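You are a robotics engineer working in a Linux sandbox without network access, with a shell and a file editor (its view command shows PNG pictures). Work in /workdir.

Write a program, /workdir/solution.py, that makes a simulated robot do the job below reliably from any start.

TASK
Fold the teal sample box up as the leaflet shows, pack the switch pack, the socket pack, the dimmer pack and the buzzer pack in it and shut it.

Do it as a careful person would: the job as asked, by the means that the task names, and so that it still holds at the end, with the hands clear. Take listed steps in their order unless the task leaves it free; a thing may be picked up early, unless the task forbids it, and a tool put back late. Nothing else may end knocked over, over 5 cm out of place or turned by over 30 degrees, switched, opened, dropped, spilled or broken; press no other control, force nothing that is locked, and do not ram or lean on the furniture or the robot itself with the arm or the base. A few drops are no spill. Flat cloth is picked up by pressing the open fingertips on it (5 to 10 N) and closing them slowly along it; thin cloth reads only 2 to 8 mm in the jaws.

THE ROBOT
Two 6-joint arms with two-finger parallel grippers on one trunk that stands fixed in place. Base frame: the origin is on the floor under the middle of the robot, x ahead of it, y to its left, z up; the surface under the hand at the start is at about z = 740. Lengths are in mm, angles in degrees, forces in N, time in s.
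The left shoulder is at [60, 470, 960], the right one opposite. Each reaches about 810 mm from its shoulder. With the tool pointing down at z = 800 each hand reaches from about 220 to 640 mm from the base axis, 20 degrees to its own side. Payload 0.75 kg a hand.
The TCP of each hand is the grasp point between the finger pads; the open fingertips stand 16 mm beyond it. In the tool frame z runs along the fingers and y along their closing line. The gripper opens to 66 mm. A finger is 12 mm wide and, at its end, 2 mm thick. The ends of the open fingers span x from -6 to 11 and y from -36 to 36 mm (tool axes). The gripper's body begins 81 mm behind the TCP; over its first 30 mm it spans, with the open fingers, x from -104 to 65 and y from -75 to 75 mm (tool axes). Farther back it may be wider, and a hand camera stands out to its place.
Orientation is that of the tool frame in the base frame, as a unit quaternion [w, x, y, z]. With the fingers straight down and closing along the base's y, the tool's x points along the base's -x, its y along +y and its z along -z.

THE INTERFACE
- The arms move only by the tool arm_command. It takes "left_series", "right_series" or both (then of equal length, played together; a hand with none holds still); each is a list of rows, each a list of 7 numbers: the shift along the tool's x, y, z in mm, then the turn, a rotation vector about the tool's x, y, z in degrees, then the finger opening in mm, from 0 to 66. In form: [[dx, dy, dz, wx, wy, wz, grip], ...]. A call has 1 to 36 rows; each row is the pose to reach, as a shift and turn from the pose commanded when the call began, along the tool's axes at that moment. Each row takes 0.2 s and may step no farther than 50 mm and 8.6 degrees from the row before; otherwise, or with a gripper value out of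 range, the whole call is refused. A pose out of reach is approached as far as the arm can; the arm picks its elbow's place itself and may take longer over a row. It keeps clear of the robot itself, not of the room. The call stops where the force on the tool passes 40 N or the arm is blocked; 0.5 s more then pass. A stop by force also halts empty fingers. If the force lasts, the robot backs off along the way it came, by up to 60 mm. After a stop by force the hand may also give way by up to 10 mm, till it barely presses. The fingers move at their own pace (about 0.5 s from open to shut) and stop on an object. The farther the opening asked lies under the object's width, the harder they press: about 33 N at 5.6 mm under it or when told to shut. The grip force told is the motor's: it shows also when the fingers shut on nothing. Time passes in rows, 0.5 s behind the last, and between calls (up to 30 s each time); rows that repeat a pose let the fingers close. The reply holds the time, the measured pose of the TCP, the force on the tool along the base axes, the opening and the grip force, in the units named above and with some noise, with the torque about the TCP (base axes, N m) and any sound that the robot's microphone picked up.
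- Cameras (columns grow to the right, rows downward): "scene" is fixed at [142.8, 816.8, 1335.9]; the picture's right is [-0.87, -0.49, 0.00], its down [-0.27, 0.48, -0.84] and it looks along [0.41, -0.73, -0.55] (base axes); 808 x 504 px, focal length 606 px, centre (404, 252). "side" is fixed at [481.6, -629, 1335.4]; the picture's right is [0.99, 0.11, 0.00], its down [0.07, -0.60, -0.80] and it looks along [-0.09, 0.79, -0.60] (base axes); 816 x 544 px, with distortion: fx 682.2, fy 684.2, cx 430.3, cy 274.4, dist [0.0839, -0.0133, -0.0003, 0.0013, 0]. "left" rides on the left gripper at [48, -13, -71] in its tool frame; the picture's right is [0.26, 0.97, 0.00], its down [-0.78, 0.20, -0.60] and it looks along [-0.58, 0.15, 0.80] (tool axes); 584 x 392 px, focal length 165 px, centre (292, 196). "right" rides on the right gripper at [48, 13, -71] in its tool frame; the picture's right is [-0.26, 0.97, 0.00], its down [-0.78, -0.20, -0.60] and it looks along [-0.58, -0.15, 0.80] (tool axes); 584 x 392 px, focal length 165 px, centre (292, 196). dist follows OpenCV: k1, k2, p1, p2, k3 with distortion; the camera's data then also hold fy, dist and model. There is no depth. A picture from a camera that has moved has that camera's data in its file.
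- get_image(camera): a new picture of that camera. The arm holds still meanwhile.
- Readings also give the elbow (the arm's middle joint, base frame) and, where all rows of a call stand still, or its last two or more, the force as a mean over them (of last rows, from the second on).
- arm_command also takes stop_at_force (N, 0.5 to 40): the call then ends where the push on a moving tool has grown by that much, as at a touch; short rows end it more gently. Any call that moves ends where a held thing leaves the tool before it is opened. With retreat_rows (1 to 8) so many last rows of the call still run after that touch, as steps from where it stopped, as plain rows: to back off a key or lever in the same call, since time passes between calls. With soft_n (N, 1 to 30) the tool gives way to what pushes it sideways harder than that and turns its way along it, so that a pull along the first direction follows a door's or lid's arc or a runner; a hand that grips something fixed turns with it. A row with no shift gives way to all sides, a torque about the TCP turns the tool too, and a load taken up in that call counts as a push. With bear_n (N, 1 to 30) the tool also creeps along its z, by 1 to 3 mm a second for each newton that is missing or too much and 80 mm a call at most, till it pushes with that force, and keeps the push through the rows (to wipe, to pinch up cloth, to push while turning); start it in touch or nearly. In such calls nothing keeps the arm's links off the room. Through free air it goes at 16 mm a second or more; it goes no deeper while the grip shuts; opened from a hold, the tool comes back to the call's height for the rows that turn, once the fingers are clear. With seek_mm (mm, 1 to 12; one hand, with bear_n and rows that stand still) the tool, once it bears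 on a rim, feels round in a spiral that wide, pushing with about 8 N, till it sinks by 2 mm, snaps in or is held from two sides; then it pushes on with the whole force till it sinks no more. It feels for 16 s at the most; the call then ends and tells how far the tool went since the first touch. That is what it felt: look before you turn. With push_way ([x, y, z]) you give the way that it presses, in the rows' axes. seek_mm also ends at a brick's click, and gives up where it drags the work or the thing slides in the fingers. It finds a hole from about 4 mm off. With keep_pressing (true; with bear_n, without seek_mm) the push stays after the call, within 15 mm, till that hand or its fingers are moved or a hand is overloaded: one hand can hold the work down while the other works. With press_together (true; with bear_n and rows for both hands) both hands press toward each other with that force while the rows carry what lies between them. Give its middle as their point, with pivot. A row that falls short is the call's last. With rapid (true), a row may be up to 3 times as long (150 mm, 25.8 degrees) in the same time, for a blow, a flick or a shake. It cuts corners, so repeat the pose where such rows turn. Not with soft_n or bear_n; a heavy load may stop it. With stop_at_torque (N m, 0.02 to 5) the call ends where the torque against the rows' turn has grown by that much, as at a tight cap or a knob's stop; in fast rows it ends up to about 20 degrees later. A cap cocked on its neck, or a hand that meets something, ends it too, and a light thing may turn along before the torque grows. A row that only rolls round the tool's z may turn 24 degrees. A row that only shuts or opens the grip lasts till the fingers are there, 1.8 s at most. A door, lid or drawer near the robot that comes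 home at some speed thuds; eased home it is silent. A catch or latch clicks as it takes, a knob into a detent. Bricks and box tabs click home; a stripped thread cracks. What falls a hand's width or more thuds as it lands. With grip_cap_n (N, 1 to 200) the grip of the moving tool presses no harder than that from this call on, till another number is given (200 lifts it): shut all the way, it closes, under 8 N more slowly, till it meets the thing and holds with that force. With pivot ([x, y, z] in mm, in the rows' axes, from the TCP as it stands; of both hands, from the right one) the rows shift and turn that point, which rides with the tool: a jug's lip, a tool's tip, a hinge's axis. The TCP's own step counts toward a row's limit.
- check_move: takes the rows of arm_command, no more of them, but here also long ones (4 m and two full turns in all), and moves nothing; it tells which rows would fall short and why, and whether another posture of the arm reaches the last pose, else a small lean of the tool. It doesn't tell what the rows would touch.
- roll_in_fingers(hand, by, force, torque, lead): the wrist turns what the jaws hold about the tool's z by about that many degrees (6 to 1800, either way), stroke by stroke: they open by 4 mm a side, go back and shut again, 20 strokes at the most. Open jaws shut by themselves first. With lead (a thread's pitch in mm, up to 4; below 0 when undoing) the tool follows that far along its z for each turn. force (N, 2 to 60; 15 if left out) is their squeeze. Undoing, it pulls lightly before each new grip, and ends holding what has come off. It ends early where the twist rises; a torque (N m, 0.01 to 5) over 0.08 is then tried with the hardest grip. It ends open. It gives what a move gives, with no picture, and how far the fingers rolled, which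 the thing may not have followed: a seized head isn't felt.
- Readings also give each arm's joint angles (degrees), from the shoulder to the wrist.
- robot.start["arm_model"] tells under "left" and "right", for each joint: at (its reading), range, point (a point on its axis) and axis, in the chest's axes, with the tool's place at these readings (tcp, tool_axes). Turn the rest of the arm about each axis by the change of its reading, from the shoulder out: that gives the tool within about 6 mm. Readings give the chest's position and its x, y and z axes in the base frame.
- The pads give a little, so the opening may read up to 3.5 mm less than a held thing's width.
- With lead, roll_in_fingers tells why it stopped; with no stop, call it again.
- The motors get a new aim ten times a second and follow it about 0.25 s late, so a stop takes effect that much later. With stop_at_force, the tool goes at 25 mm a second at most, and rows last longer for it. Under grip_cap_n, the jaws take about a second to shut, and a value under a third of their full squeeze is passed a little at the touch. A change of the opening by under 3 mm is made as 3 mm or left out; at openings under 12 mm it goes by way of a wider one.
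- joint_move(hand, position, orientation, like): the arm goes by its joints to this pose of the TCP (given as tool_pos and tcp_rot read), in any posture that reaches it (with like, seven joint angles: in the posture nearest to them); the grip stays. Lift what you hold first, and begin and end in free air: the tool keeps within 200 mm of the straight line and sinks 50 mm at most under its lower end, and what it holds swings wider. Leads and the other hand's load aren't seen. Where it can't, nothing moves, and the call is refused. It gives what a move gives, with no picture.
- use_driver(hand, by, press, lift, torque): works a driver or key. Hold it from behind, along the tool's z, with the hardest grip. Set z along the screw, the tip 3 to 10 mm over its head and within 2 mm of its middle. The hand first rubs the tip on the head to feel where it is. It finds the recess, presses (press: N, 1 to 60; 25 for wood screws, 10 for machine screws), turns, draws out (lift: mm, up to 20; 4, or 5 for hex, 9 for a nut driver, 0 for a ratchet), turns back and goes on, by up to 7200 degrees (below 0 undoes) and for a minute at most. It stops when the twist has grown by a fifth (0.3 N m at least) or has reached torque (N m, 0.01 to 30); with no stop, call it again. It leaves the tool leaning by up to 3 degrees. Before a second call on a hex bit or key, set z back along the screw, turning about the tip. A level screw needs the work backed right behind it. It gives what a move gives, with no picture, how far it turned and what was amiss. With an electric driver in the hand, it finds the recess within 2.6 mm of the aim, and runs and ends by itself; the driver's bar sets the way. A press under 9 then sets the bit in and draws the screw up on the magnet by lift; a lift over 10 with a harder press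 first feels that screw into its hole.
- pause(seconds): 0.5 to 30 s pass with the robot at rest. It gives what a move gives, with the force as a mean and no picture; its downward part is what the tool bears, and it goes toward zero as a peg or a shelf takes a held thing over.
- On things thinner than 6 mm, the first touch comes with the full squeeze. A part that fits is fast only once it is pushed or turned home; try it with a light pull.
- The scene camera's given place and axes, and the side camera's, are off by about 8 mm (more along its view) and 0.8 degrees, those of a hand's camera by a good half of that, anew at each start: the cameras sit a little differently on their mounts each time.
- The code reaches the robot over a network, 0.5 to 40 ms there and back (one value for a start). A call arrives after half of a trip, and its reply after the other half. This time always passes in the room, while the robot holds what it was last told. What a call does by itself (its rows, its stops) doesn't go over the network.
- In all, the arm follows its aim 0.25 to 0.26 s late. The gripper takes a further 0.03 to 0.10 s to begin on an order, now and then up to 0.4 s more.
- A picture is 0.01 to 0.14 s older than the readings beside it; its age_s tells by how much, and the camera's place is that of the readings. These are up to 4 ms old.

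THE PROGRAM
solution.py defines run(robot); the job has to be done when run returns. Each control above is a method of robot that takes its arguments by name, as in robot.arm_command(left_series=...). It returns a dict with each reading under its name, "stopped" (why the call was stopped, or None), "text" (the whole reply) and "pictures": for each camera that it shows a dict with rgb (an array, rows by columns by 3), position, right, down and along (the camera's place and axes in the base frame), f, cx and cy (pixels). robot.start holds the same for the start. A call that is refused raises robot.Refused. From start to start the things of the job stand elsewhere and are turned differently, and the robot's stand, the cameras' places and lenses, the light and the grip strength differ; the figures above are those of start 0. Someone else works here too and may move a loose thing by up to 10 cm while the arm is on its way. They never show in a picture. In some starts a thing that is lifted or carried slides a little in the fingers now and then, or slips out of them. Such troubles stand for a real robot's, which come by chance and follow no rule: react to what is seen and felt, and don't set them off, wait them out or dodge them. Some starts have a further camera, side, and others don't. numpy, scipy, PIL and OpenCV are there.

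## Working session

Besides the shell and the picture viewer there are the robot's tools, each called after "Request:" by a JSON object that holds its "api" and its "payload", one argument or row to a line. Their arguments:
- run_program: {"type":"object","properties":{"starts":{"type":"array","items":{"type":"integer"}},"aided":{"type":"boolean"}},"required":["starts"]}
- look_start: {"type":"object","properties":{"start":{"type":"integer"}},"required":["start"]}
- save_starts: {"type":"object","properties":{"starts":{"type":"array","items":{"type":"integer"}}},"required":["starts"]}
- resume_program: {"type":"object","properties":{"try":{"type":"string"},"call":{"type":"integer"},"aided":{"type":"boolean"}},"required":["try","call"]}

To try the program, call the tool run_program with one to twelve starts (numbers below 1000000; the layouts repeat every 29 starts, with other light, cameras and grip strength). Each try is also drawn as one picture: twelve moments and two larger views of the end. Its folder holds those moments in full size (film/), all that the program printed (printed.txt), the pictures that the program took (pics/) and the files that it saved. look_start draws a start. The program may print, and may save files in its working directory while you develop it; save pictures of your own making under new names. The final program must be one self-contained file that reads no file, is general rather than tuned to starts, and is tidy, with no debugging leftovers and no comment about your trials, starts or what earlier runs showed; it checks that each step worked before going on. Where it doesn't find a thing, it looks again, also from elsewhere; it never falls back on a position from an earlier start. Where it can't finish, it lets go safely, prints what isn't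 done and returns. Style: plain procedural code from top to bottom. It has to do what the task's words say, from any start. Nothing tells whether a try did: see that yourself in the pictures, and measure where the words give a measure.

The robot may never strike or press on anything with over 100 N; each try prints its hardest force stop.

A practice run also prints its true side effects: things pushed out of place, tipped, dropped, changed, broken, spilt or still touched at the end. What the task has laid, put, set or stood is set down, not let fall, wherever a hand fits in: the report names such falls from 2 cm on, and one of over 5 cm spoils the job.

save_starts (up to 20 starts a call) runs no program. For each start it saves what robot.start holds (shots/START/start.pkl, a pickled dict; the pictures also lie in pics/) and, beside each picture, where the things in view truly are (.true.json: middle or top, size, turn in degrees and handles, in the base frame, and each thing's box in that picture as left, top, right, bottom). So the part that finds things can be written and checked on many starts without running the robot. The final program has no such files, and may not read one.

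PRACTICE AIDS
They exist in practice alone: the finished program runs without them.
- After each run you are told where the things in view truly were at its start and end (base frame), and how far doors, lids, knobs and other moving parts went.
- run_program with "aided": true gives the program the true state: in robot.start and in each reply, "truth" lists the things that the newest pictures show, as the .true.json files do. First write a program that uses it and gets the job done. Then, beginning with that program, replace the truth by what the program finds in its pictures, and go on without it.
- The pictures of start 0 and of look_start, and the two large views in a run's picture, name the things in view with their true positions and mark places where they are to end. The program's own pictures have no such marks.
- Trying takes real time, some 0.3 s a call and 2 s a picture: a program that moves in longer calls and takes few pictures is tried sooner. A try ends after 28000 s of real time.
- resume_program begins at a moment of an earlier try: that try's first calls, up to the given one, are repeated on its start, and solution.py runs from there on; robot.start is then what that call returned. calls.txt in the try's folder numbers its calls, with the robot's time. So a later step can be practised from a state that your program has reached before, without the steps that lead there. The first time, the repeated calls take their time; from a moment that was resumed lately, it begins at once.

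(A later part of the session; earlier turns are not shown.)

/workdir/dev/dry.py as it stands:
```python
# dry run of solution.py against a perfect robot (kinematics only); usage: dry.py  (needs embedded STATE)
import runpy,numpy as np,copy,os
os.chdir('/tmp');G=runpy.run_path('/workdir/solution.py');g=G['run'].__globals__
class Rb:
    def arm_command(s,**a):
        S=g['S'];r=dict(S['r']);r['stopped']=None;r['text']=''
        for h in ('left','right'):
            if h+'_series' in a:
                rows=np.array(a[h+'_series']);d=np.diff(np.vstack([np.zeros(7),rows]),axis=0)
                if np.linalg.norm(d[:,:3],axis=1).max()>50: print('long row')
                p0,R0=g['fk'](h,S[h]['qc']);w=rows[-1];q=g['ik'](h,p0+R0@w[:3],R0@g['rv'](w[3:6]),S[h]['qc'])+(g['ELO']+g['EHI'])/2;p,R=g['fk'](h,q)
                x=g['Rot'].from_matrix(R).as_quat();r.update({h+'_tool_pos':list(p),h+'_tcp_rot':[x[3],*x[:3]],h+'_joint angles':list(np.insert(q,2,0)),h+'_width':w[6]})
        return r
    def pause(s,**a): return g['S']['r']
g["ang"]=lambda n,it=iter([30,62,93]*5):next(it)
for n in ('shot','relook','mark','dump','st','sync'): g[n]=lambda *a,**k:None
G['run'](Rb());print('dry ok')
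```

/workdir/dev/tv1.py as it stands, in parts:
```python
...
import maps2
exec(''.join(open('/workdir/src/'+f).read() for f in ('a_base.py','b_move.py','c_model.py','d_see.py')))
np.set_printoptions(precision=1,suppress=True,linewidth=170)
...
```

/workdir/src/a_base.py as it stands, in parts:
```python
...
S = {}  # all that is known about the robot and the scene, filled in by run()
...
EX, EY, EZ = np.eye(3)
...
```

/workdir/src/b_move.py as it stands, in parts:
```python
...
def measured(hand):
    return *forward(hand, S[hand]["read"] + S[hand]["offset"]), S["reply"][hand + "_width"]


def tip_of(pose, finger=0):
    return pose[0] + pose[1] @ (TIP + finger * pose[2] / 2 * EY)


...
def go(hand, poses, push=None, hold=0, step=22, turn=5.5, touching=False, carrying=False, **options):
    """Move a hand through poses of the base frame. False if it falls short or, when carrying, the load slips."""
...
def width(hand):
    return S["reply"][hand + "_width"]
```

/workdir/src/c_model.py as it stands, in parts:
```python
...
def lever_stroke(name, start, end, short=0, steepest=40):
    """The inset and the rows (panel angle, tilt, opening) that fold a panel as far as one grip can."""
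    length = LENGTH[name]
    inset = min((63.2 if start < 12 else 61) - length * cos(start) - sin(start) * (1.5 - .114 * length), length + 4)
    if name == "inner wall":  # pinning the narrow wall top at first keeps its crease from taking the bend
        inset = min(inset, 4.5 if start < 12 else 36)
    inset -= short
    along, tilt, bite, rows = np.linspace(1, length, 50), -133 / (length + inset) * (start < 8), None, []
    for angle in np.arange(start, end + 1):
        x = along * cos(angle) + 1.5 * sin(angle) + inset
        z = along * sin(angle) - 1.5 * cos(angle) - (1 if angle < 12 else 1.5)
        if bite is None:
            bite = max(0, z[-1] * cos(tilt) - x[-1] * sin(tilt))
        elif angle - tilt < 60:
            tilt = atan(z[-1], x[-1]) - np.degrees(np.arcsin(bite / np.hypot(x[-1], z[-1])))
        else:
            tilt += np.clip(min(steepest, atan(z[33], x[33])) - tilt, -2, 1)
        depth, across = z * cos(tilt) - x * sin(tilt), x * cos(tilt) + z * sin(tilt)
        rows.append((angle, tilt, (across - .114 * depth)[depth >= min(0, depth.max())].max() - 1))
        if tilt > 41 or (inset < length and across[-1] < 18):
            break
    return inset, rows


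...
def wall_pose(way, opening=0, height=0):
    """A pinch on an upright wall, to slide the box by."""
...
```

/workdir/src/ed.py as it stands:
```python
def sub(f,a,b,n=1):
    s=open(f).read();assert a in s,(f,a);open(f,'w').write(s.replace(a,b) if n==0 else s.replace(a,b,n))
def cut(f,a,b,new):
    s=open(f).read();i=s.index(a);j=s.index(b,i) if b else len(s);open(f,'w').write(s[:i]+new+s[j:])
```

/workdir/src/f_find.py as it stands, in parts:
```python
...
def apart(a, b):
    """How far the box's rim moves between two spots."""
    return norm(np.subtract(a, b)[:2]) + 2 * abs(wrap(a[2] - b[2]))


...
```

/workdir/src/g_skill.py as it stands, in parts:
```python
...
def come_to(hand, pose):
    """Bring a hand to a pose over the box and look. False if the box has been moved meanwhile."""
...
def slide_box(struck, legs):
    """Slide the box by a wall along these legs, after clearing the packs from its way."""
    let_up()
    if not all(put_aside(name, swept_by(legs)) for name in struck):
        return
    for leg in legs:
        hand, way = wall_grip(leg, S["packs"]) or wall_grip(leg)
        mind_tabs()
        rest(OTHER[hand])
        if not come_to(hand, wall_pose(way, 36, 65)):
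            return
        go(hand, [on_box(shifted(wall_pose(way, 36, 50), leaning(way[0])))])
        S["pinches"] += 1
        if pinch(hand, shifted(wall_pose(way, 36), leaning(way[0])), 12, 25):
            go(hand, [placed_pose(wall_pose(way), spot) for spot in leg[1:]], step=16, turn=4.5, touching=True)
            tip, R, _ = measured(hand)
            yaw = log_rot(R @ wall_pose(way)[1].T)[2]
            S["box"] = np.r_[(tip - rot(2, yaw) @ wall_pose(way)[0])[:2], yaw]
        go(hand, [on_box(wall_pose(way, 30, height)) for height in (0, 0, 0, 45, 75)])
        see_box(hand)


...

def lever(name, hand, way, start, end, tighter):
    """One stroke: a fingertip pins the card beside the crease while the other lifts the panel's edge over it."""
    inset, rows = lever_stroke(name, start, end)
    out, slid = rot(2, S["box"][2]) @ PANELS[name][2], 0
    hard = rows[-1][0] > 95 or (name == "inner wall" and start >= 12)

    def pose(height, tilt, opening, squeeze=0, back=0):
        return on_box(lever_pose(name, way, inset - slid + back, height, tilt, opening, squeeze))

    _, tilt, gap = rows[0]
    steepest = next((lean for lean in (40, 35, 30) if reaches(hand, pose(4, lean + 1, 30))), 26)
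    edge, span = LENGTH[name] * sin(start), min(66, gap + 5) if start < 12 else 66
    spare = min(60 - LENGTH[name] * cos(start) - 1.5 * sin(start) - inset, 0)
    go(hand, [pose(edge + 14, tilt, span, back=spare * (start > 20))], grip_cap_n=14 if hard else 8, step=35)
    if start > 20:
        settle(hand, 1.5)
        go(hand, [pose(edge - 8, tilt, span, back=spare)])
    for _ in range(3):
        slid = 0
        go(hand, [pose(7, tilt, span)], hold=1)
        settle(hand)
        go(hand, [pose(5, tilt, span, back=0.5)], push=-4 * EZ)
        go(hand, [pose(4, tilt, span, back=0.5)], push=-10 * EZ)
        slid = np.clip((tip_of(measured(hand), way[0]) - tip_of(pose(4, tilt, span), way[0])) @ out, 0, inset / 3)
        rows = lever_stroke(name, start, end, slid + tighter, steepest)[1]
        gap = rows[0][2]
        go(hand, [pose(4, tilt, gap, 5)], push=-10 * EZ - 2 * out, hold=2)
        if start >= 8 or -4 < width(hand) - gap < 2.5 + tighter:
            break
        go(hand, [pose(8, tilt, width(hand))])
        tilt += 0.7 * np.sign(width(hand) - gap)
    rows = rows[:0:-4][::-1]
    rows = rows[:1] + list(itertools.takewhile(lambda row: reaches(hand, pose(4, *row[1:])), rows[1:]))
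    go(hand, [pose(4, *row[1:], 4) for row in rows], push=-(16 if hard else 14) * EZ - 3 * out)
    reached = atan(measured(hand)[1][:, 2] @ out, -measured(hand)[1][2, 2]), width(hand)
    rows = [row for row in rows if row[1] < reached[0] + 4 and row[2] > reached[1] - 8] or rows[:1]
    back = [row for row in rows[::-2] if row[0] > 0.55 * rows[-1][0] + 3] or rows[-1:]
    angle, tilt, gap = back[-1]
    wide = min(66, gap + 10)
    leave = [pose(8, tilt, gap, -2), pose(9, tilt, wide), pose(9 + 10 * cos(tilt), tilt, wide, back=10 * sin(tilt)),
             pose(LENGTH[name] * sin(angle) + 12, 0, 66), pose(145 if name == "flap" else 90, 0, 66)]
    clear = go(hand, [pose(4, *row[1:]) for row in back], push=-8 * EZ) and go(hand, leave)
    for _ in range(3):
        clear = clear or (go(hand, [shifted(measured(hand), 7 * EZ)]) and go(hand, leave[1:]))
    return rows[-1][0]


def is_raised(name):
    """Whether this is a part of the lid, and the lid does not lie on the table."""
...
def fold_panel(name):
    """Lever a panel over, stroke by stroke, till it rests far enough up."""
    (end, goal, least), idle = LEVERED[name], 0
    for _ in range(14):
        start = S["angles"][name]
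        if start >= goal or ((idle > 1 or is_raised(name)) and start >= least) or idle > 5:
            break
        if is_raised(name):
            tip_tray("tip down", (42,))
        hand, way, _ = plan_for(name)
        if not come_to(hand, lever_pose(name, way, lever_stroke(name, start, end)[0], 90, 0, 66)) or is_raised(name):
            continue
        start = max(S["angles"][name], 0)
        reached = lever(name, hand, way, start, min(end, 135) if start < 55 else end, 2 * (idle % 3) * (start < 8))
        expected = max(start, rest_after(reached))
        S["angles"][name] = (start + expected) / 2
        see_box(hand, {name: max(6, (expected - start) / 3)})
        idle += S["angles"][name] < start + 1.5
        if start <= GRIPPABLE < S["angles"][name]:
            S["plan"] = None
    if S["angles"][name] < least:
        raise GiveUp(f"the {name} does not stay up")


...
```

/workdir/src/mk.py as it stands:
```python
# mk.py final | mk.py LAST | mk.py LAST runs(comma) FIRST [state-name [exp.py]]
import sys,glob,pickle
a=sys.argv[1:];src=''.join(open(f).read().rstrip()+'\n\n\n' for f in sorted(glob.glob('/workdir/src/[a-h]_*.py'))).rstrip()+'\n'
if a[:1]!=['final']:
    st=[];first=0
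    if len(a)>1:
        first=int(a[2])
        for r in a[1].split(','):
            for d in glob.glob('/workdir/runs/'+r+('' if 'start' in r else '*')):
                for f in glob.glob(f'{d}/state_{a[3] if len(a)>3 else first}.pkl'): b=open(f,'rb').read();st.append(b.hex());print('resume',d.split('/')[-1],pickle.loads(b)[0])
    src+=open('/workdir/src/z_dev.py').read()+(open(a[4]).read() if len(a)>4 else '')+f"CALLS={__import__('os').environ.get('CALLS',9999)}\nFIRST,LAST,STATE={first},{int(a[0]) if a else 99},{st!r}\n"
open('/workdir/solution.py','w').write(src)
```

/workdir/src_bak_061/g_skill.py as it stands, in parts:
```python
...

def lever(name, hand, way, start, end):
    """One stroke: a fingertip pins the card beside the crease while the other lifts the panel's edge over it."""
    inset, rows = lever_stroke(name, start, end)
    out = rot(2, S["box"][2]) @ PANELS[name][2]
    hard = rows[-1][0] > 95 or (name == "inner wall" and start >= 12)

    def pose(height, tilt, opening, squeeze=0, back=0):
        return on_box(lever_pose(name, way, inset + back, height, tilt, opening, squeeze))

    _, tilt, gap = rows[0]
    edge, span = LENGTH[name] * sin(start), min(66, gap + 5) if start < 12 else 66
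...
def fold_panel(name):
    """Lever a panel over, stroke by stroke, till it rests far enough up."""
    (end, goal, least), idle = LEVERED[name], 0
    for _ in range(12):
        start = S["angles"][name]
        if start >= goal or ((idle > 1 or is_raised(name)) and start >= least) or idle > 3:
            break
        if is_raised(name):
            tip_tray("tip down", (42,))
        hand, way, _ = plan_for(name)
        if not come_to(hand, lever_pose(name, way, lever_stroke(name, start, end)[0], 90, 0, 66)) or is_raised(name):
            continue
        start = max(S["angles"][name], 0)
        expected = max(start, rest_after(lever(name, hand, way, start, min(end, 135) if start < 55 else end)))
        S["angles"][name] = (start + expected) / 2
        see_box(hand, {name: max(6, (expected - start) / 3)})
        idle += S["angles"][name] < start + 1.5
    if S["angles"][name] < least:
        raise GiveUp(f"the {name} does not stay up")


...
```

```bash
cd /workdir/src; cat > /tmp/e.py <<'EOF'
from ed import *
sub('c_model.py','(63.2 if start < 12 else 61)','(62.4 if start < 12 else 61)')
sub('g_skill.py','''def lever(name, hand, way, start, end, tighter):
    """One stroke: a fingertip pins the card beside the crease while the other lifts the panel's edge over it."""
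''','''def lever(name, hand, way, start, end):
    """A fingertip pins the card beside a crease while the other lifts the panel over it. Gives how far; 0 on a slip."""
''')
sub('g_skill.py','''    hard = rows[-1][0] > 95 or (name == "inner wall" and start >= 12)
''','''    flat, hard = start < 8, rows[-1][0] > 95 or (name == "inner wall" and start >= 12)
''')
sub('g_skill.py','grip_cap_n=14 if hard else 8, step=35)','grip_cap_n=14 if hard else 9 if flat else 8, step=35)')
sub('g_skill.py','''        slid = np.clip((tip_of(measured(hand), way[0]) - tip_of(pose(4, tilt, span), way[0])) @ out, 0, inset / 3)
        rows = lever_stroke(name, start, end, slid + tighter, steepest)[1]
''','''        slid = (tip_of(measured(hand), way[0]) - tip_of(pose(4, tilt, span), way[0])) @ out
        slid = np.clip(slid, -2 * flat, inset / 3)
        rows = lever_stroke(name, start, end, slid, steepest)[1]
''')
sub('g_skill.py','''        if start >= 8 or -4 < width(hand) - gap < 2.5 + tighter:
''','''        if not flat or -4 < width(hand) - gap < 2.8:
''')
sub('g_skill.py','''    go(hand, [pose(4, *row[1:], 4) for row in rows], push=-(16 if hard else 14) * EZ - 3 * out)
''','''    squeeze = 4 + flat * np.clip(gap + 2.5 - width(hand), 0, min(5, inset / 3))
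    go(hand, [pose(4, *row[1:], squeeze) for row in rows], push=-(16 if hard or flat else 14) * EZ - 3 * out)
    slipped = start < 20 and S["reply"][hand + "_gripper_force"] < 1
''')
sub('g_skill.py','''    return rows[-1][0]


def is_raised''','''    return 0 if slipped else rows[-1][0]


def is_raised''')
sub('g_skill.py','''min(end, 135) if start < 55 else end, 2 * (idle % 3) * (start < 8))''','''min(end, 135) if start < 55 else end)''')
sub('g_skill.py','max(6, (expected - start) / 3)','max(5, (expected - start) / 3)')
sub('g_skill.py','''    for _ in range(14):
        start = S["angles"][name]''','''    for _ in range(18):
        start = S["angles"][name]''')
sub('g_skill.py','or idle > 5:','or idle > 8:')
EOF
PYTHONPATH=. python3 /tmp/e.py; awk 'length>120{print FILENAME": "FNR}' [a-h]_*.py; sed -n '/^def lever(/,/^def fold_sides/p' g_skill.py; python3 mk.py 13; cat dry.py | head -50
```

```text
g_skill.py: 217
def lever(name, hand, way, start, end):
    """A fingertip pins the card beside a crease while the other lifts the panel over it. Gives how far; 0 on a slip."""
    inset, rows = lever_stroke(name, start, end)
    out, slid = rot(2, S["box"][2]) @ PANELS[name][2], 0
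    flat, hard = start < 8, rows[-1][0] > 95 or (name == "inner wall" and start >= 12)

    def pose(height, tilt, opening, squeeze=0, back=0):
        return on_box(lever_pose(name, way, inset - slid + back, height, tilt, opening, squeeze))

    _, tilt, gap = rows[0]
    steepest = next((lean for lean in (40, 35, 30) if reaches(hand, pose(4, lean + 1, 30))), 26)
    edge, span = LENGTH[name] * sin(start), min(66, gap + 5) if start < 12 else 66
    spare = min(60 - LENGTH[name] * cos(start) - 1.5 * sin(start) - inset, 0)
    go(hand, [pose(edge + 14, tilt, span, back=spare * (start > 20))], grip_cap_n=14 if hard else 9 if flat else 8, step=35)
    if start > 20:
        settle(hand, 1.5)
        go(hand, [pose(edge - 8, tilt, span, back=spare)])
    for _ in range(3):
        slid = 0
        go(hand, [pose(7, tilt, span)], hold=1)
        settle(hand)
        go(hand, [pose(5, tilt, span, back=0.5)], push=-4 * EZ)
        go(hand, [pose(4, tilt, span, back=0.5)], push=-10 * EZ)
        slid = (tip_of(measured(hand), way[0]) - tip_of(pose(4, tilt, span), way[0])) @ out
        slid = np.clip(slid, -2 * flat, inset / 3)
        rows = lever_stroke(name, start, end, slid, steepest)[1]
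        gap = rows[0][2]
        go(hand, [pose(4, tilt, gap, 5)], push=-10 * EZ - 2 * out, hold=2)
        if not flat or -4 < width(hand) - gap < 2.8:
            break
        go(hand, [pose(8, tilt, width(hand))])
        tilt += 0.7 * np.sign(width(hand) - gap)
    rows = rows[:0:-4][::-1]
    rows = rows[:1] + list(itertools.takewhile(lambda row: reaches(hand, pose(4, *row[1:])), rows[1:]))
    squeeze = 4 + flat * np.clip(gap + 2.5 - width(hand), 0, min(5, inset / 3))
    go(hand, [pose(4, *row[1:], squeeze) for row in rows], push=-(16 if hard or flat else 14) * EZ - 3 * out)
    slipped = start < 20 and S["reply"][hand + "_gripper_force"] < 1
    reached = atan(measured(hand)[1][:, 2] @ out, -measured(hand)[1][2, 2]), width(hand)
    rows = [row for row in rows if row[1] < reached[0] + 4 and row[2] > reached[1] - 8] or rows[:1]
    back = [row for row in rows[::-2] if row[0] > 0.55 * rows[-1][0] + 3] or rows[-1:]
    angle, tilt, gap = back[-1]
    wide = min(66, gap + 10)
    leave = [pose(8, tilt, gap, -2), pose(9, tilt, wide), pose(9 + 10 * cos(tilt), tilt, wide, back=10 * sin(tilt)),
             pose(LENGTH[name] * sin(angle) + 12, 0, 66), pose(145 if name == "flap" else 90, 0, 66)]
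    clear = go(hand, [pose(4, *row[1:]) for row in back], push=-8 * EZ) and go(hand, leave)
    for _ in range(3):
        clear = clear or (go(hand, [shifted(measured(hand), 7 * EZ)]) and go(hand, leave[1:]))
    return 0 if slipped else rows[-1][0]


def is_raised(name):
    """Whether this is a part of the lid, and the lid does not lie on the table."""
    return name in LID_PARTS and S["angles"]["back wall"] - S["angles"]["floor"] > 12


def fold_panel(name):
    """Lever a panel over, stroke by stroke, till it rests far enough up."""
    (end, goal, least), idle = LEVERED[name], 0
    for _ in range(18):
        start = S["angles"][name]
        if start >= goal or ((idle > 1 or is_raised(name)) and start >= least) or idle > 8:
            break
        if is_raised(name):
            tip_tray("tip down", (42,))
        hand, way, _ = plan_for(name)
        if not come_to(hand, lever_pose(name, way, lever_stroke(name, start, end)[0], 90, 0, 66)) or is_raised(name):
            continue
        start = max(S["angles"][name], 0)
        reached = lever(name, hand, way, start, min(end, 135) if start < 55 else end)
        expected = max(start, rest_after(reached))
        S["angles"][name] = (start + expected) / 2
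        see_box(hand, {name: max(5, (expected - start) / 3)})
        idle += S["angles"][name] < start + 1.5
        if start <= GRIPPABLE < S["angles"][name]:
            S["plan"] = None
    if S["angles"][name] < least:
        raise GiveUp(f"the {name} does not stay up")


def fold_sides():
# kinematic dry run with perfect sight: dry.py layout...
import sys,os,pickle,time
os.chdir('/tmp');sys.path.insert(0,'/workdir/dev');from util import load
exec(open('/workdir/solution.py').read());Ls=pickle.load(open('/workdir/tmp/layouts.pkl','rb'))
class Rb:
    class Refused(Exception): pass
    def arm_command(s,**a):
        r={k:v for k,v in S['reply'].items()};r['stopped']=None;r['text']=''
        for h in HANDS:
            if h+'_series' in a:
                rows=np.array(a[h+'_series']);d=np.diff(np.vstack([np.zeros(7),rows]),axis=0);assert len(rows)<=36 and norm(d[:,:3]).max()<50 and norm(d[:,3:6]).max()<8.6
                p0,R0=forward(h,S[h]['command']);w=rows[-1];q=sys._getframe(2).f_locals['end']['wanted'];p,R=forward(h,q)
                fr=sys._getframe(4);names=[fr.f_code.co_name,fr.f_back.f_code.co_name]
                least={'carry':fr.f_locals.get('size',0),'pinch':2,'lever':w[6]+4}.get(names[0],0)
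                if len(S[h]['cargo']): least=r[h+'_width']
                if names[0]=='seat_tabs': r['text']='heard: click, click'
                r.update({h+'_tool_pos':p,h+'_tcp_rot':np.roll(Rotation.from_matrix(R).as_quat(),1),h+'_joint angles':np.insert(q,2,0),h+'_width':max(w[6],least)});r['time_s']+=.2*len(rows)+.5
        return r
def look(c): D['pics']=D.get('pics',0)+1;return dict(camera=c,at=np.zeros(3))
def see_box(hand,unsure=(),guesses=({},)):
    look(hand)
    for n in unsure: S['angles'][n]=min(S['angles'][n]+8,96)
    if len(guesses)==4: S['angles'].update(guesses[2])
    elif len(guesses)==1: S['angles'].update(guesses[0])
def find_pack(v,name,floor=0): return 0,S['packs'][name]
def calibrate(v):
    for hand,style in itertools.product(HANDS[::-1],LOOKOUTS):
        rest(OTHER[hand]);pose=lookout(hand,placed([0,30,0],S['box']),style)
        if pose: travel(hand,pose)
        else: print('nolook',end=' ')
def find_box(v,anywhere=False): return b
def survey(v,spot): S.update(packs=dict(P),leaflet=L,edge=E);along=unplaced([[*t[:2],TABLE] for t in [b,*P.values()]],E)[:,1];S["table's span"]=along.min()-45,along.max()+200
_c=carry
def carry(*a): print(f'[{a[0][:2]}{a[1][0]}]',end='');return _c(*a)
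_s=slide_box
def slide_box(*a): print('SLIDE',a[1][-1][-1],end=' ');return _s(*a)
marked_steps=STEPS;import builtins
def print(*a,**k):
    if not re.match(r'\d+:\d+/',str(a[0])): builtins.print(*a,**k)
for s in map(int,sys.argv[1:]):
    b,P,L,E=Ls[s];r=Rb();r.start=load(s)[0];S.clear();D.update(n=0,pics=0,t0=time.process_time());print(s,end=' ');run(r);print('  calls',D['n'],'pics',D['pics'],'time',round(S['reply']['time_s']))
```

```bash
cd /workdir/src; cat > /tmp/e.py <<'EOF'
from ed import *
sub('g_skill.py','grip_cap_n=14 if hard else 9 if flat else 8, step=35)','grip_cap_n=14 if hard else 9, step=35)')
sub('g_skill.py','''        if not come_to(hand, wall_pose(way, 36, 65)):
''','''        if not come_to(hand, wall_pose(way, 36, 65)) or apart(S["box"], leg[0]) > 35:
''')
EOF
PYTHONPATH=. python3 /tmp/e.py; awk 'length>120{print FILENAME": "FNR}' [a-h]_*.py; python3 mk.py 13; python3 study.py 8 13 24 26 28
```

```text
8 lsL3 ->[362. 131.  -0.]L1 roR18 ->[401. 118.   2.]L1 liL39 14
13 ->[377. 119.  31.]L1 ->[339. 139.  14.]L1 roR20 ->[323.  94.  -1.]L1 ->[487.   6.  45.]L1 ->[428.  19.  16.]L1 liL28 13
24 lsL3 ->[388. 162.  16.]L1 lfL6 roR11 ->[436. 158.  15.]L1 liL18 12
26 lsL3 ->[448. 219. -16.]L1 ->[395. 135.  30.]L1 roR26 ->[402. 144.   3.]L1 liL35 16
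28 ->[362. 301.  45.]L1 ->[346.   3.  -2.]L2 ->[347.  -1.  13.]L1 roR18 ->[346.  48. -14.]L1 ->[351.  38.  -0.]L1 liL19 20
```

Request:
{"api": "run_program", "payload": {
  "starts": [1036,1037,1038,1039,1040,1041,1042,1043,1023,1028,73,1047],
  "aided": true
}}

```text
start 1036: the program ran to its end; ended at 1282 s after 826 calls; force stops 3, the hardest at 40 N; side effects: none; picture: runs/071_start1036/film.png
truly, at the start (base frame, mm): teal sample box middle [407.0, 179.0, 741.0], turned -7.0 degrees; switch pack middle [398.0, -247.0, 755.0], turned 54.0 degrees; teal sample box inside top [407.0, 181.0, 743.0], turned -7.0 degrees; socket pack middle [320.0, -105.0, 755.0], turned -86.0 degrees; dimmer pack middle [398.0, -107.0, 755.0], turned -175.0 degrees; buzzer pack middle [561.0, -53.0, 755.0], turned -55.0 degrees; teal sample box inner wall middle [390.0, 30.0, 741.0], turned to -0.0 degrees (shut 90.0, open 0.0); teal sample box left front ear middle [288.0, 97.0, 741.0], turned to -0.0 degrees (shut 90.0, open 0.0); teal sample box wall top middle [393.0, 57.0, 741.0], turned to -0.0 degrees (shut 90.0, open 0.0); teal sample box left side middle [298.0, 192.0, 741.0], turned to -0.0 degrees (shut 90.0, open 0.0); teal sample box front wall middle [396.0, 85.0, 741.0], turned to -0.0 degrees (shut 90.0, open 0.0); teal sample box left back ear middle [309.0, 285.0, 741.0], turned to 0.0 degrees (shut 90.0, open 0.0); teal sample box right front ear middle [504.0, 72.0, 741.0], turned to -0.0 degrees (shut 90.0, open 0.0); teal sample box back wall middle [418.0, 273.0, 741.0], turned to -0.0 degrees (shut 90.0, open 0.0); teal sample box right side middle [515.0, 167.0, 741.0], turned to -0.0 degrees (shut 90.0, open 0.0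); teal sample box left lid wing middle [330.0, 375.0, 741.0], turned to 0.0 degrees (shut 90.0, open 0.0)
truly, at the end (base frame, mm): teal sample box middle [389.0, 95.0, 741.0], turned -9.0 degrees; switch pack middle [357.0, 137.0, 758.0], turned -8.0 degrees; teal sample box inside top [389.0, 96.0, 743.0], turned -9.0 degrees; socket pack middle [346.0, 80.0, 758.0], turned 171.0 degrees; dimmer pack middle [419.0, 71.0, 758.0], turned 170.0 degrees; buzzer pack middle [424.0, 125.0, 758.0], turned -10.0 degrees; teal sample box left back ear middle [343.0, 168.0, 767.0], turned to 89.6 degrees (shut 90.0, open 0.0); teal sample box back wall middle [399.0, 163.0, 767.0], turned to 90.0 degrees (shut 90.0, open 0.0); teal sample box left lid wing middle [312.0, 109.0, 770.0], turned to 93.9 degrees (shut 90.0, open 0.0); teal sample box left side middle [306.0, 107.0, 767.0], turned to 89.4 degrees (shut 90.0, open 0.0); teal sample box lid middle [390.0, 100.0, 789.0], turned to 92.3 degrees (shut 90.0, open 0.0); teal sample box right back ear middle [455.0, 151.0, 767.0], turned to 89.6 degrees (shut 90.0, open 0.0); teal sample box right lid wing middle [465.0, 86.0, 770.0], turned to 97.9 degrees (shut 90.0, open 0.0); teal sample box wall top middle [379.0, 29.0, 792.0], turned to 89.6 degrees (shut 90.0, open 0.0); teal sample box left front ear middle [325.0, 38.0, 767.0], turned to 89.6 degrees (shut 90.0, open 0.0); teal sample box right side middle [472.0, 82.0, 767.0], turned to 89.4 degrees (shut 90.0, open 0.0)
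truly, parts that move: teal sample box inner wall turns from 90 (shut) to 0 (open) degrees: -0 at the start, -0 to 130 on the way, 89.6 at the end; teal sample box left front ear turns from 90 (shut) to 0 (open) degrees: -0 at the start, -11.1 to 153.8 on the way, 89.6 at the end; teal sample box wall top turns from 90 (shut) to 0 (open) degrees: -0 at the start, -0.2 to 90.6 on the way, 89.6 at the end; teal sample box left side turns from 90 (shut) to 0 (open) degrees: -0 at the start, -0 to 140.4 on the way, 89.4 at the end; teal sample box front wall turns from 90 (shut) to 0 (open) degrees: -0 at the start, -10.6 to 91 on the way, 89.4 at the end; teal sample box left back ear turns from 90 (shut) to 0 (open) degrees: 0 at the start, -11.1 to 157.4 on the way, 89.6 at the end; teal sample box right front ear turns from 90 (shut) to 0 (open) degrees: -0 at the start, -21.4 to 156.4 on the way, 89.6 at the end; teal sample box back wall turns from 90 (shut) to 0 (open) degrees: -0 at the start, -0.7 to 90.7 on the way, 90 at the end
0:28/86s 1:228/361s 2:246/401s 3:264/444s 4:281/489s 5:299/537s 6:477/791s 7:506/839s 8:671/1068s 9:726/1130s 10:746/1158s 11:764/1183s 12:796/1226s 13:824/1275s cpu 87 LS=89 RS=89 LF=90 LB=90 RB=90 WT=90 BW=90 LID=92 LW=94 RW=98

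start 1037: the program ran to its end; ended at 1116 s after 669 calls; force stops 4, the hardest at 52 N; side effects: none; picture: runs/071_start1037/film.png
truly, at the start (base frame, mm): teal sample box middle [428.0, 41.0, 741.0], turned 14.0 degrees; switch pack middle [501.0, -218.0, 755.0], turned -112.0 degrees; teal sample box inside top [428.0, 43.0, 743.0], turned 14.0 degrees; socket pack middle [313.0, -176.0, 755.0], turned 165.0 degrees; dimmer pack middle [417.0, -245.0, 755.0], turned -53.0 degrees; buzzer pack middle [458.0, -336.0, 755.0], turned -139.0 degrees; teal sample box left back ear middle [299.0, 105.0, 741.0], turned to 0.0 degrees (shut 90.0, open 0.0); teal sample box left side middle [322.0, 14.0, 741.0], turned to -0.0 degrees (shut 90.0, open 0.0); teal sample box left lid wing middle [287.0, 197.0, 741.0], turned to 0.0 degrees (shut 90.0, open 0.0); teal sample box back wall middle [405.0, 133.0, 741.0], turned to -0.0 degrees (shut 90.0, open 0.0); teal sample box left front ear middle [346.0, -78.0, 741.0], turned to -0.0 degrees (shut 90.0, open 0.0); teal sample box lid middle [382.0, 219.0, 741.0], turned to -0.0 degrees (shut 90.0, open 0.0); teal sample box front wall middle [452.0, -50.0, 741.0], turned to -0.0 degrees (shut 90.0, open 0.0); teal sample box wall top middle [459.0, -77.0, 741.0], turned to -0.0 degrees (shut 90.0, open 0.0); teal sample box inner wall middle [466.0, -104.0, 741.0], turned to -0.0 degrees (shut 90.0, open 0.0); teal sample box right back ear middle [510.0, 159.0, 741.0], turned to 0.0 degrees (shut 90.0, open 0.0)
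truly, at the end (base frame, mm): teal sample box middle [333.0, 27.0, 741.0], turned -21.0 degrees; switch pack middle [293.0, 23.0, 758.0], turned -20.0 degrees; teal sample box inside top [334.0, 28.0, 743.0], turned -21.0 degrees; socket pack middle [356.0, -2.0, 758.0], turned 160.0 degrees; dimmer pack middle [310.0, 72.0, 758.0], turned -21.0 degrees; buzzer pack middle [376.0, 43.0, 758.0], turned -21.0 degrees; teal sample box left back ear middle [305.0, 109.0, 767.0], turned to 89.6 degrees (shut 90.0, open 0.0); teal sample box back wall middle [358.0, 91.0, 767.0], turned to 90.0 degrees (shut 90.0, open 0.0); teal sample box left lid wing middle [261.0, 58.0, 770.0], turned to 93.1 degrees (shut 90.0, open 0.0); teal sample box left side middle [255.0, 57.0, 767.0], turned to 89.4 degrees (shut 90.0, open 0.0); teal sample box wall top middle [309.0, -35.0, 792.0], turned to 88.9 degrees (shut 90.0, open 0.0); teal sample box right front ear middle [360.0, -55.0, 767.0], turned to 89.6 degrees (shut 90.0, open 0.0); teal sample box right back ear middle [409.0, 68.0, 767.0], turned to 89.6 degrees (shut 90.0, open 0.0); teal sample box lid middle [335.0, 31.0, 789.0], turned to 92.4 degrees (shut 90.0, open 0.0); teal sample box front wall middle [308.0, -38.0, 767.0], turned to 89.4 degrees (shut 90.0, open 0.0); teal sample box inner wall middle [311.0, -31.0, 767.0], turned to 90.3 degrees (shut 90.0, open 0.0)
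truly, parts that move: teal sample box left back ear turns from 90 (shut) to 0 (open) degrees: 0 at the start, -11.4 to 159.8 on the way, 89.6 at the end; teal sample box left side turns from 90 (shut) to 0 (open) degrees: -0 at the start, -0 to 140.4 on the way, 89.4 at the end; teal sample box left lid wing turns from 90 (shut) to 0 (open) degrees: 0 at the start, 0 to 172 on the way, 93.1 at the end; teal sample box back wall turns from 90 (shut) to 0 (open) degrees: -0 at the start, -3.8 to 90.5 on the way, 90 at the end; teal sample box left front ear turns from 90 (shut) to 0 (open) degrees: -0 at the start, -11.4 to 153.6 on the way, 89.6 at the end; teal sample box lid turns from 90 (shut) to 0 (open) degrees: -0 at the start, -0.3 to 92.4 on the way, 92.4 at the end; teal sample box front wall turns from 90 (shut) to 0 (open) degrees: -0 at the start, -2.9 to 91.6 on the way, 89.4 at the end; teal sample box wall top turns from 90 (shut) to 0 (open) degrees: -0 at the start, -1.1 to 90 on the way, 88.9 at the end
0:29/99s 1:188/339s 2:203/377s 3:219/413s 4:229/442s 5:239/470s 6:353/647s 7:394/722s 8:563/967s 9:584/994s 10:601/1012s 11:621/1034s 12:636/1055s 13:667/1108s cpu 102 LS=89 RF=90 LB=90 RB=90 FW=89 WT=89 IW=90 BW=90 LID=92 LW=93

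start 1038: the program ran to its end; ended at 1244 s after 800 calls; force stops 3, the hardest at 40 N; side effects: none; picture: runs/071_start1038/film.png
truly, at the start (base frame, mm): teal sample box middle [444.0, 230.0, 741.0], turned -27.0 degrees; switch pack middle [374.0, -64.0, 755.0], turned -113.0 degrees; teal sample box inside top [445.0, 231.0, 743.0], turned -27.0 degrees; socket pack middle [371.0, -225.0, 755.0], turned -79.0 degrees; dimmer pack middle [532.0, 7.0, 755.0], turned -112.0 degrees; buzzer pack middle [552.0, -121.0, 755.0], turned 151.0 degrees; teal sample box left front ear middle [304.0, 196.0, 741.0], turned to -0.0 degrees (shut 90.0, open 0.0); teal sample box front wall middle [401.0, 146.0, 741.0], turned to -0.0 degrees (shut 90.0, open 0.0); teal sample box left side middle [347.0, 280.0, 741.0], turned to -0.0 degrees (shut 90.0, open 0.0); teal sample box wall top middle [388.0, 121.0, 741.0], turned to -0.0 degrees (shut 90.0, open 0.0); teal sample box inner wall middle [375.0, 96.0, 741.0], turned to -0.0 degrees (shut 90.0, open 0.0); teal sample box left back ear middle [391.0, 363.0, 741.0], turned to 0.0 degrees (shut 90.0, open 0.0); teal sample box back wall middle [488.0, 314.0, 741.0], turned to -0.0 degrees (shut 90.0, open 0.0); teal sample box right front ear middle [497.0, 95.0, 741.0], turned to -0.0 degrees (shut 90.0, open 0.0); teal sample box right side middle [541.0, 180.0, 741.0], turned to -0.0 degrees (shut 90.0, open 0.0); teal sample box right back ear middle [584.0, 263.0, 741.0], turned to 0.0 degrees (shut 90.0, open 0.0)
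truly, at the end (base frame, mm): teal sample box middle [375.0, 130.0, 741.0], turned 0.0 degrees; switch pack middle [340.0, 112.0, 758.0], turned 179.0 degrees; teal sample box inside top [375.0, 132.0, 743.0], turned 0.0 degrees; socket pack middle [411.0, 163.0, 758.0], turned -2.0 degrees; dimmer pack middle [338.0, 168.0, 758.0], turned -1.0 degrees; buzzer pack middle [408.0, 113.0, 758.0], turned 179.0 degrees; teal sample box left back ear middle [319.0, 197.0, 767.0], turned to 89.6 degrees (shut 90.0, open 0.0); teal sample box back wall middle [376.0, 199.0, 767.0], turned to 89.7 degrees (shut 90.0, open 0.0); teal sample box lid middle [375.0, 135.0, 790.0], turned to 91.8 degrees (shut 90.0, open 0.0); teal sample box right back ear middle [432.0, 196.0, 767.0], turned to 89.6 degrees (shut 90.0, open 0.0); teal sample box left lid wing middle [296.0, 134.0, 771.0], turned to 91.8 degrees (shut 90.0, open 0.0); teal sample box left side middle [291.0, 131.0, 767.0], turned to 89.3 degrees (shut 90.0, open 0.0); teal sample box right lid wing middle [453.0, 132.0, 771.0], turned to 96.0 degrees (shut 90.0, open 0.0); teal sample box right side middle [459.0, 130.0, 767.0], turned to 89.3 degrees (shut 90.0, open 0.0); teal sample box wall top middle [375.0, 64.0, 792.0], turned to 88.2 degrees (shut 90.0, open 0.0); teal sample box lid flap middle [375.0, 72.0, 768.0], turned to 88.4 degrees (shut 90.0, open 0.0)
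truly, parts that move: teal sample box left front ear turns from 90 (shut) to 0 (open) degrees: -0 at the start, -9.7 to 153.5 on the way, 89.6 at the end; teal sample box front wall turns from 90 (shut) to 0 (open) degrees: -0 at the start, -4.5 to 92.5 on the way, 89.4 at the end; teal sample box left side turns from 90 (shut) to 0 (open) degrees: -0 at the start, -0 to 139.7 on the way, 89.3 at the end; teal sample box wall top turns from 90 (shut) to 0 (open) degrees: -0 at the start, -0.1 to 89.9 on the way, 88.2 at the end; teal sample box inner wall turns from 90 (shut) to 0 (open) degrees: -0 at the start, -0 to 126.4 on the way, 91 at the end; teal sample box left back ear turns from 90 (shut) to 0 (open) degrees: 0 at the start, -9.7 to 159.2 on the way, 89.6 at the end; teal sample box back wall turns from 90 (shut) to 0 (open) degrees: -0 at the start, -1.1 to 90.6 on the way, 89.7 at the end; teal sample box right front ear turns from 90 (shut) to 0 (open) degrees: -0 at the start, -15 to 146.6 on the way, 89.6 at the end
0:30/92s 1:231/351s 2:249/392s 3:274/452s 4:284/480s 5:294/508s 6:440/721s 7:469/770s 8:632/997s 9:665/1040s 10:699/1085s 11:734/1139s 12:768/1184s 13:798/1236s cpu 72 LS=89 RS=89 LB=90 RB=90 WT=88 BW=90 LID=92 LW=92 RW=96 FL=88

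start 1039: the program ran to its end; ended at 1271 s after 810 calls; force stops 6, the hardest at 40 N; side effects: none; picture: runs/071_start1039/film.png
truly, at the start (base frame, mm): teal sample box middle [463.0, 141.0, 741.0], turned -16.0 degrees; switch pack middle [474.0, -117.0, 755.0], turned -156.0 degrees; teal sample box inside top [464.0, 143.0, 743.0], turned -16.0 degrees; socket pack middle [571.0, -191.0, 755.0], turned 66.0 degrees; dimmer pack middle [625.0, -109.0, 755.0], turned 161.0 degrees; buzzer pack middle [451.0, -264.0, 755.0], turned 24.0 degrees; teal sample box left front ear middle [332.0, 81.0, 741.0], turned to -0.0 degrees (shut 90.0, open 0.0); teal sample box left side middle [358.0, 172.0, 741.0], turned to -0.0 degrees (shut 90.0, open 0.0); teal sample box front wall middle [437.0, 51.0, 741.0], turned to -0.0 degrees (shut 90.0, open 0.0); teal sample box wall top middle [429.0, 24.0, 741.0], turned to -0.0 degrees (shut 90.0, open 0.0); teal sample box inner wall middle [421.0, -3.0, 741.0], turned to -0.0 degrees (shut 90.0, open 0.0); teal sample box left back ear middle [385.0, 262.0, 741.0], turned to 0.0 degrees (shut 90.0, open 0.0); teal sample box back wall middle [489.0, 232.0, 741.0], turned to -0.0 degrees (shut 90.0, open 0.0); teal sample box right front ear middle [541.0, 20.0, 741.0], turned to -0.0 degrees (shut 90.0, open 0.0); teal sample box right side middle [568.0, 111.0, 741.0], turned to -0.0 degrees (shut 90.0, open 0.0); teal sample box left lid wing middle [421.0, 348.0, 741.0], turned to 0.0 degrees (shut 90.0, open 0.0)
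truly, at the end (base frame, mm): teal sample box middle [384.0, 47.0, 741.0], turned -24.0 degrees; switch pack middle [339.0, 46.0, 758.0], turned 155.0 degrees; teal sample box inside top [385.0, 49.0, 743.0], turned -24.0 degrees; socket pack middle [363.0, 100.0, 758.0], turned 154.0 degrees; buzzer pack middle [427.0, 62.0, 758.0], turned -23.0 degrees; teal sample box left back ear middle [359.0, 130.0, 767.0], turned to 89.7 degrees (shut 90.0, open 0.0); teal sample box left lid wing middle [312.0, 82.0, 771.0], turned to 87.9 degrees (shut 90.0, open 0.0); teal sample box back wall middle [412.0, 111.0, 767.0], turned to 90.2 degrees (shut 90.0, open 0.0); teal sample box left side middle [307.0, 81.0, 767.0], turned to 89.4 degrees (shut 90.0, open 0.0); teal sample box lid middle [386.0, 52.0, 789.0], turned to 91.7 degrees (shut 90.0, open 0.0); teal sample box right back ear middle [462.0, 85.0, 767.0], turned to 89.7 degrees (shut 90.0, open 0.0); teal sample box wall top middle [358.0, -13.0, 792.0], turned to 88.6 degrees (shut 90.0, open 0.0); teal sample box front wall middle [357.0, -16.0, 767.0], turned to 89.4 degrees (shut 90.0, open 0.0); teal sample box inner wall middle [359.0, -10.0, 767.0], turned to 90.6 degrees (shut 90.0, open 0.0); teal sample box lid flap middle [361.0, -6.0, 767.0], turned to 88.5 degrees (shut 90.0, open 0.0); teal sample box right lid wing middle [456.0, 19.0, 771.0], turned to 96.1 degrees (shut 90.0, open 0.0)
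truly, parts that move: teal sample box left front ear turns from 90 (shut) to 0 (open) degrees: -0 at the start, -11.9 to 149.7 on the way, 89.6 at the end; teal sample box left side turns from 90 (shut) to 0 (open) degrees: -0 at the start, -0 to 140.4 on the way, 89.4 at the end; teal sample box front wall turns from 90 (shut) to 0 (open) degrees: -0 at the start, -14.2 to 90.6 on the way, 89.4 at the end; teal sample box wall top turns from 90 (shut) to 0 (open) degrees: -0 at the start, -0.2 to 89.2 on the way, 88.6 at the end; teal sample box inner wall turns from 90 (shut) to 0 (open) degrees: -0 at the start, -0 to 129.5 on the way, 90.6 at the end; teal sample box left back ear turns from 90 (shut) to 0 (open) degrees: 0 at the start, -11.9 to 157.5 on the way, 89.7 at the end; teal sample box back wall turns from 90 (shut) to 0 (open) degrees: -0 at the start, -0.9 to 90.6 on the way, 90.2 at the end; teal sample box right front ear turns from 90 (shut) to 0 (open) degrees: -0 at the start, -14.3 to 150.8 on the way, 89.6 at the end
0:28/88s 1:201/332s 2:227/388s 3:258/455s 4:276/503s 5:288/532s 6:413/714s 7:449/781s 8:666/1064s 9:686/1090s 10:724/1138s 11:761/1186s 12:779/1212s 13:808/1262s cpu 84 LS=89 LB=90 RB=90 FW=89 WT=89 IW=91 BW=90 LID=92 LW=88 FL=88

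start 1040: the program ran to its end; ended at 1235 s after 769 calls; force stops 6, the hardest at 52 N; side effects: none; picture: runs/071_start1040/film.png
truly, at the start (base frame, mm): teal sample box middle [345.0, 157.0, 741.0], turned 48.0 degrees; switch pack middle [575.0, -242.0, 755.0], turned -52.0 degrees; teal sample box inside top [344.0, 158.0, 743.0], turned 48.0 degrees; socket pack middle [451.0, -154.0, 755.0], turned 45.0 degrees; dimmer pack middle [622.0, -74.0, 755.0], turned -81.0 degrees; buzzer pack middle [622.0, 56.0, 755.0], turned 130.0 degrees; teal sample box right side middle [418.0, 239.0, 741.0], turned to -0.0 degrees (shut 90.0, open 0.0); teal sample box back wall middle [275.0, 220.0, 741.0], turned to -0.0 degrees (shut 90.0, open 0.0); teal sample box right back ear middle [348.0, 301.0, 741.0], turned to 0.0 degrees (shut 90.0, open 0.0); teal sample box front wall middle [415.0, 94.0, 741.0], turned to -0.0 degrees (shut 90.0, open 0.0); teal sample box right front ear middle [489.0, 175.0, 741.0], turned to -0.0 degrees (shut 90.0, open 0.0); leaflet middle [531.0, 371.0, 873.0], turned -40.0 degrees; teal sample box wall top middle [436.0, 75.0, 741.0], turned to -0.0 degrees (shut 90.0, open 0.0); teal sample box left side middle [272.0, 76.0, 741.0], turned to -0.0 degrees (shut 90.0, open 0.0); teal sample box inner wall middle [457.0, 57.0, 741.0], turned to -0.0 degrees (shut 90.0, open 0.0); teal sample box left back ear middle [203.0, 139.0, 741.0], turned to 0.0 degrees (shut 90.0, open 0.0)
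truly, at the end (base frame, mm): teal sample box middle [335.0, 0.0, 741.0], turned 1.0 degrees; switch pack middle [300.0, -22.0, 758.0], turned 2.0 degrees; teal sample box inside top [335.0, 1.0, 743.0], turned 1.0 degrees; socket pack middle [368.0, 33.0, 758.0], turned 1.0 degrees; dimmer pack middle [298.0, 28.0, 758.0], turned 2.0 degrees; buzzer pack middle [659.0, 101.0, 755.0], turned 135.0 degrees; teal sample box lid flap middle [332.0, 221.0, 853.0], turned to 61.8 degrees (shut 90.0, open 0.0); teal sample box left lid wing middle [255.0, 159.0, 817.0], turned to 94.3 degrees (shut 90.0, open 0.0); teal sample box lid middle [332.0, 167.0, 800.0], turned to -1.0 degrees (shut 90.0, open 0.0); teal sample box right lid wing middle [410.0, 161.0, 817.0], turned to 97.0 degrees (shut 90.0, open 0.0); leaflet middle [531.0, 371.0, 873.0], turned -40.0 degrees; teal sample box wall top middle [337.0, -66.0, 792.0], turned to 86.5 degrees (shut 90.0, open 0.0); teal sample box back wall middle [334.0, 90.0, 755.0], turned to 31.3 degrees (shut 90.0, open 0.0); teal sample box front wall middle [337.0, -70.0, 767.0], turned to 89.4 degrees (shut 90.0, open 0.0); teal sample box left front ear middle [281.0, -67.0, 767.0], turned to 89.6 degrees (shut 90.0, open 0.0); teal sample box left back ear middle [278.0, 66.0, 767.0], turned to 87.1 degrees (shut 90.0, open 0.0)
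truly, parts that move: teal sample box right side turns from 90 (shut) to 0 (open) degrees: -0 at the start, -0 to 142.4 on the way, 88.9 at the end; teal sample box back wall turns from 90 (shut) to 0 (open) degrees: -0 at the start, -8.6 to 90.6 on the way, 31.3 at the end; teal sample box right back ear turns from 90 (shut) to 0 (open) degrees: 0 at the start, -16.9 to 156 on the way, 87 at the end; teal sample box front wall turns from 90 (shut) to 0 (open) degrees: -0 at the start, -10.1 to 90.8 on the way, 89.4 at the end; teal sample box right front ear turns from 90 (shut) to 0 (open) degrees: -0 at the start, -16.6 to 140 on the way, 89.6 at the end; teal sample box wall top turns from 90 (shut) to 0 (open) degrees: -0 at the start, -0.1 to 90.2 on the way, 86.5 at the end; teal sample box left side turns from 90 (shut) to 0 (open) degrees: -0 at the start, -0 to 141.1 on the way, 88.9 at the end; teal sample box inner wall turns from 90 (shut) to 0 (open) degrees: -0 at the start, -0 to 125.9 on the way, 92.6 at the end
0:29/105s 1:180/304s 2:199/344s 3:236/425s 4:287/526s 5:305/572s 6:460/788s 7:493/842s 8:653/1066s 9:682/1106s 10:702/1132s 11:754/1203s Stopped: the buzzer pack cannot be brought into the box. Not done: put the buzzer pack in; shut the lid.
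cpu 93 LF=90 LB=87 FW=89 WT=86 BW=31 LID=-1 LW=94 RW=97 FL=62

start 1041: the program ran to its end; ended at 1139 s after 692 calls; force stops 3, the hardest at 40 N; side effects: none; picture: runs/071_start1041/film.png
truly, at the start (base frame, mm): teal sample box middle [510.0, 190.0, 741.0], turned -4.0 degrees; switch pack middle [366.0, -48.0, 755.0], turned 116.0 degrees; teal sample box inside top [510.0, 191.0, 743.0], turned -4.0 degrees; socket pack middle [613.0, -98.0, 755.0], turned -72.0 degrees; dimmer pack middle [457.0, -281.0, 755.0], turned 162.0 degrees; buzzer pack middle [557.0, -176.0, 755.0], turned -8.0 degrees; teal sample box left side middle [401.0, 197.0, 741.0], turned to -0.0 degrees (shut 90.0, open 0.0); teal sample box left front ear middle [395.0, 102.0, 741.0], turned to -0.0 degrees (shut 90.0, open 0.0); teal sample box left back ear middle [407.0, 290.0, 741.0], turned to 0.0 degrees (shut 90.0, open 0.0); teal sample box inner wall middle [500.0, 39.0, 741.0], turned to -0.0 degrees (shut 90.0, open 0.0); teal sample box front wall middle [504.0, 96.0, 741.0], turned to -0.0 degrees (shut 90.0, open 0.0); teal sample box wall top middle [502.0, 67.0, 741.0], turned to -0.0 degrees (shut 90.0, open 0.0); teal sample box back wall middle [516.0, 284.0, 741.0], turned to -0.0 degrees (shut 90.0, open 0.0); teal sample box left lid wing middle [423.0, 382.0, 741.0], turned to 0.0 degrees (shut 90.0, open 0.0); teal sample box lid middle [521.0, 373.0, 741.0], turned to -0.0 degrees (shut 90.0, open 0.0); teal sample box right side middle [619.0, 183.0, 741.0], turned to -0.0 degrees (shut 90.0, open 0.0)
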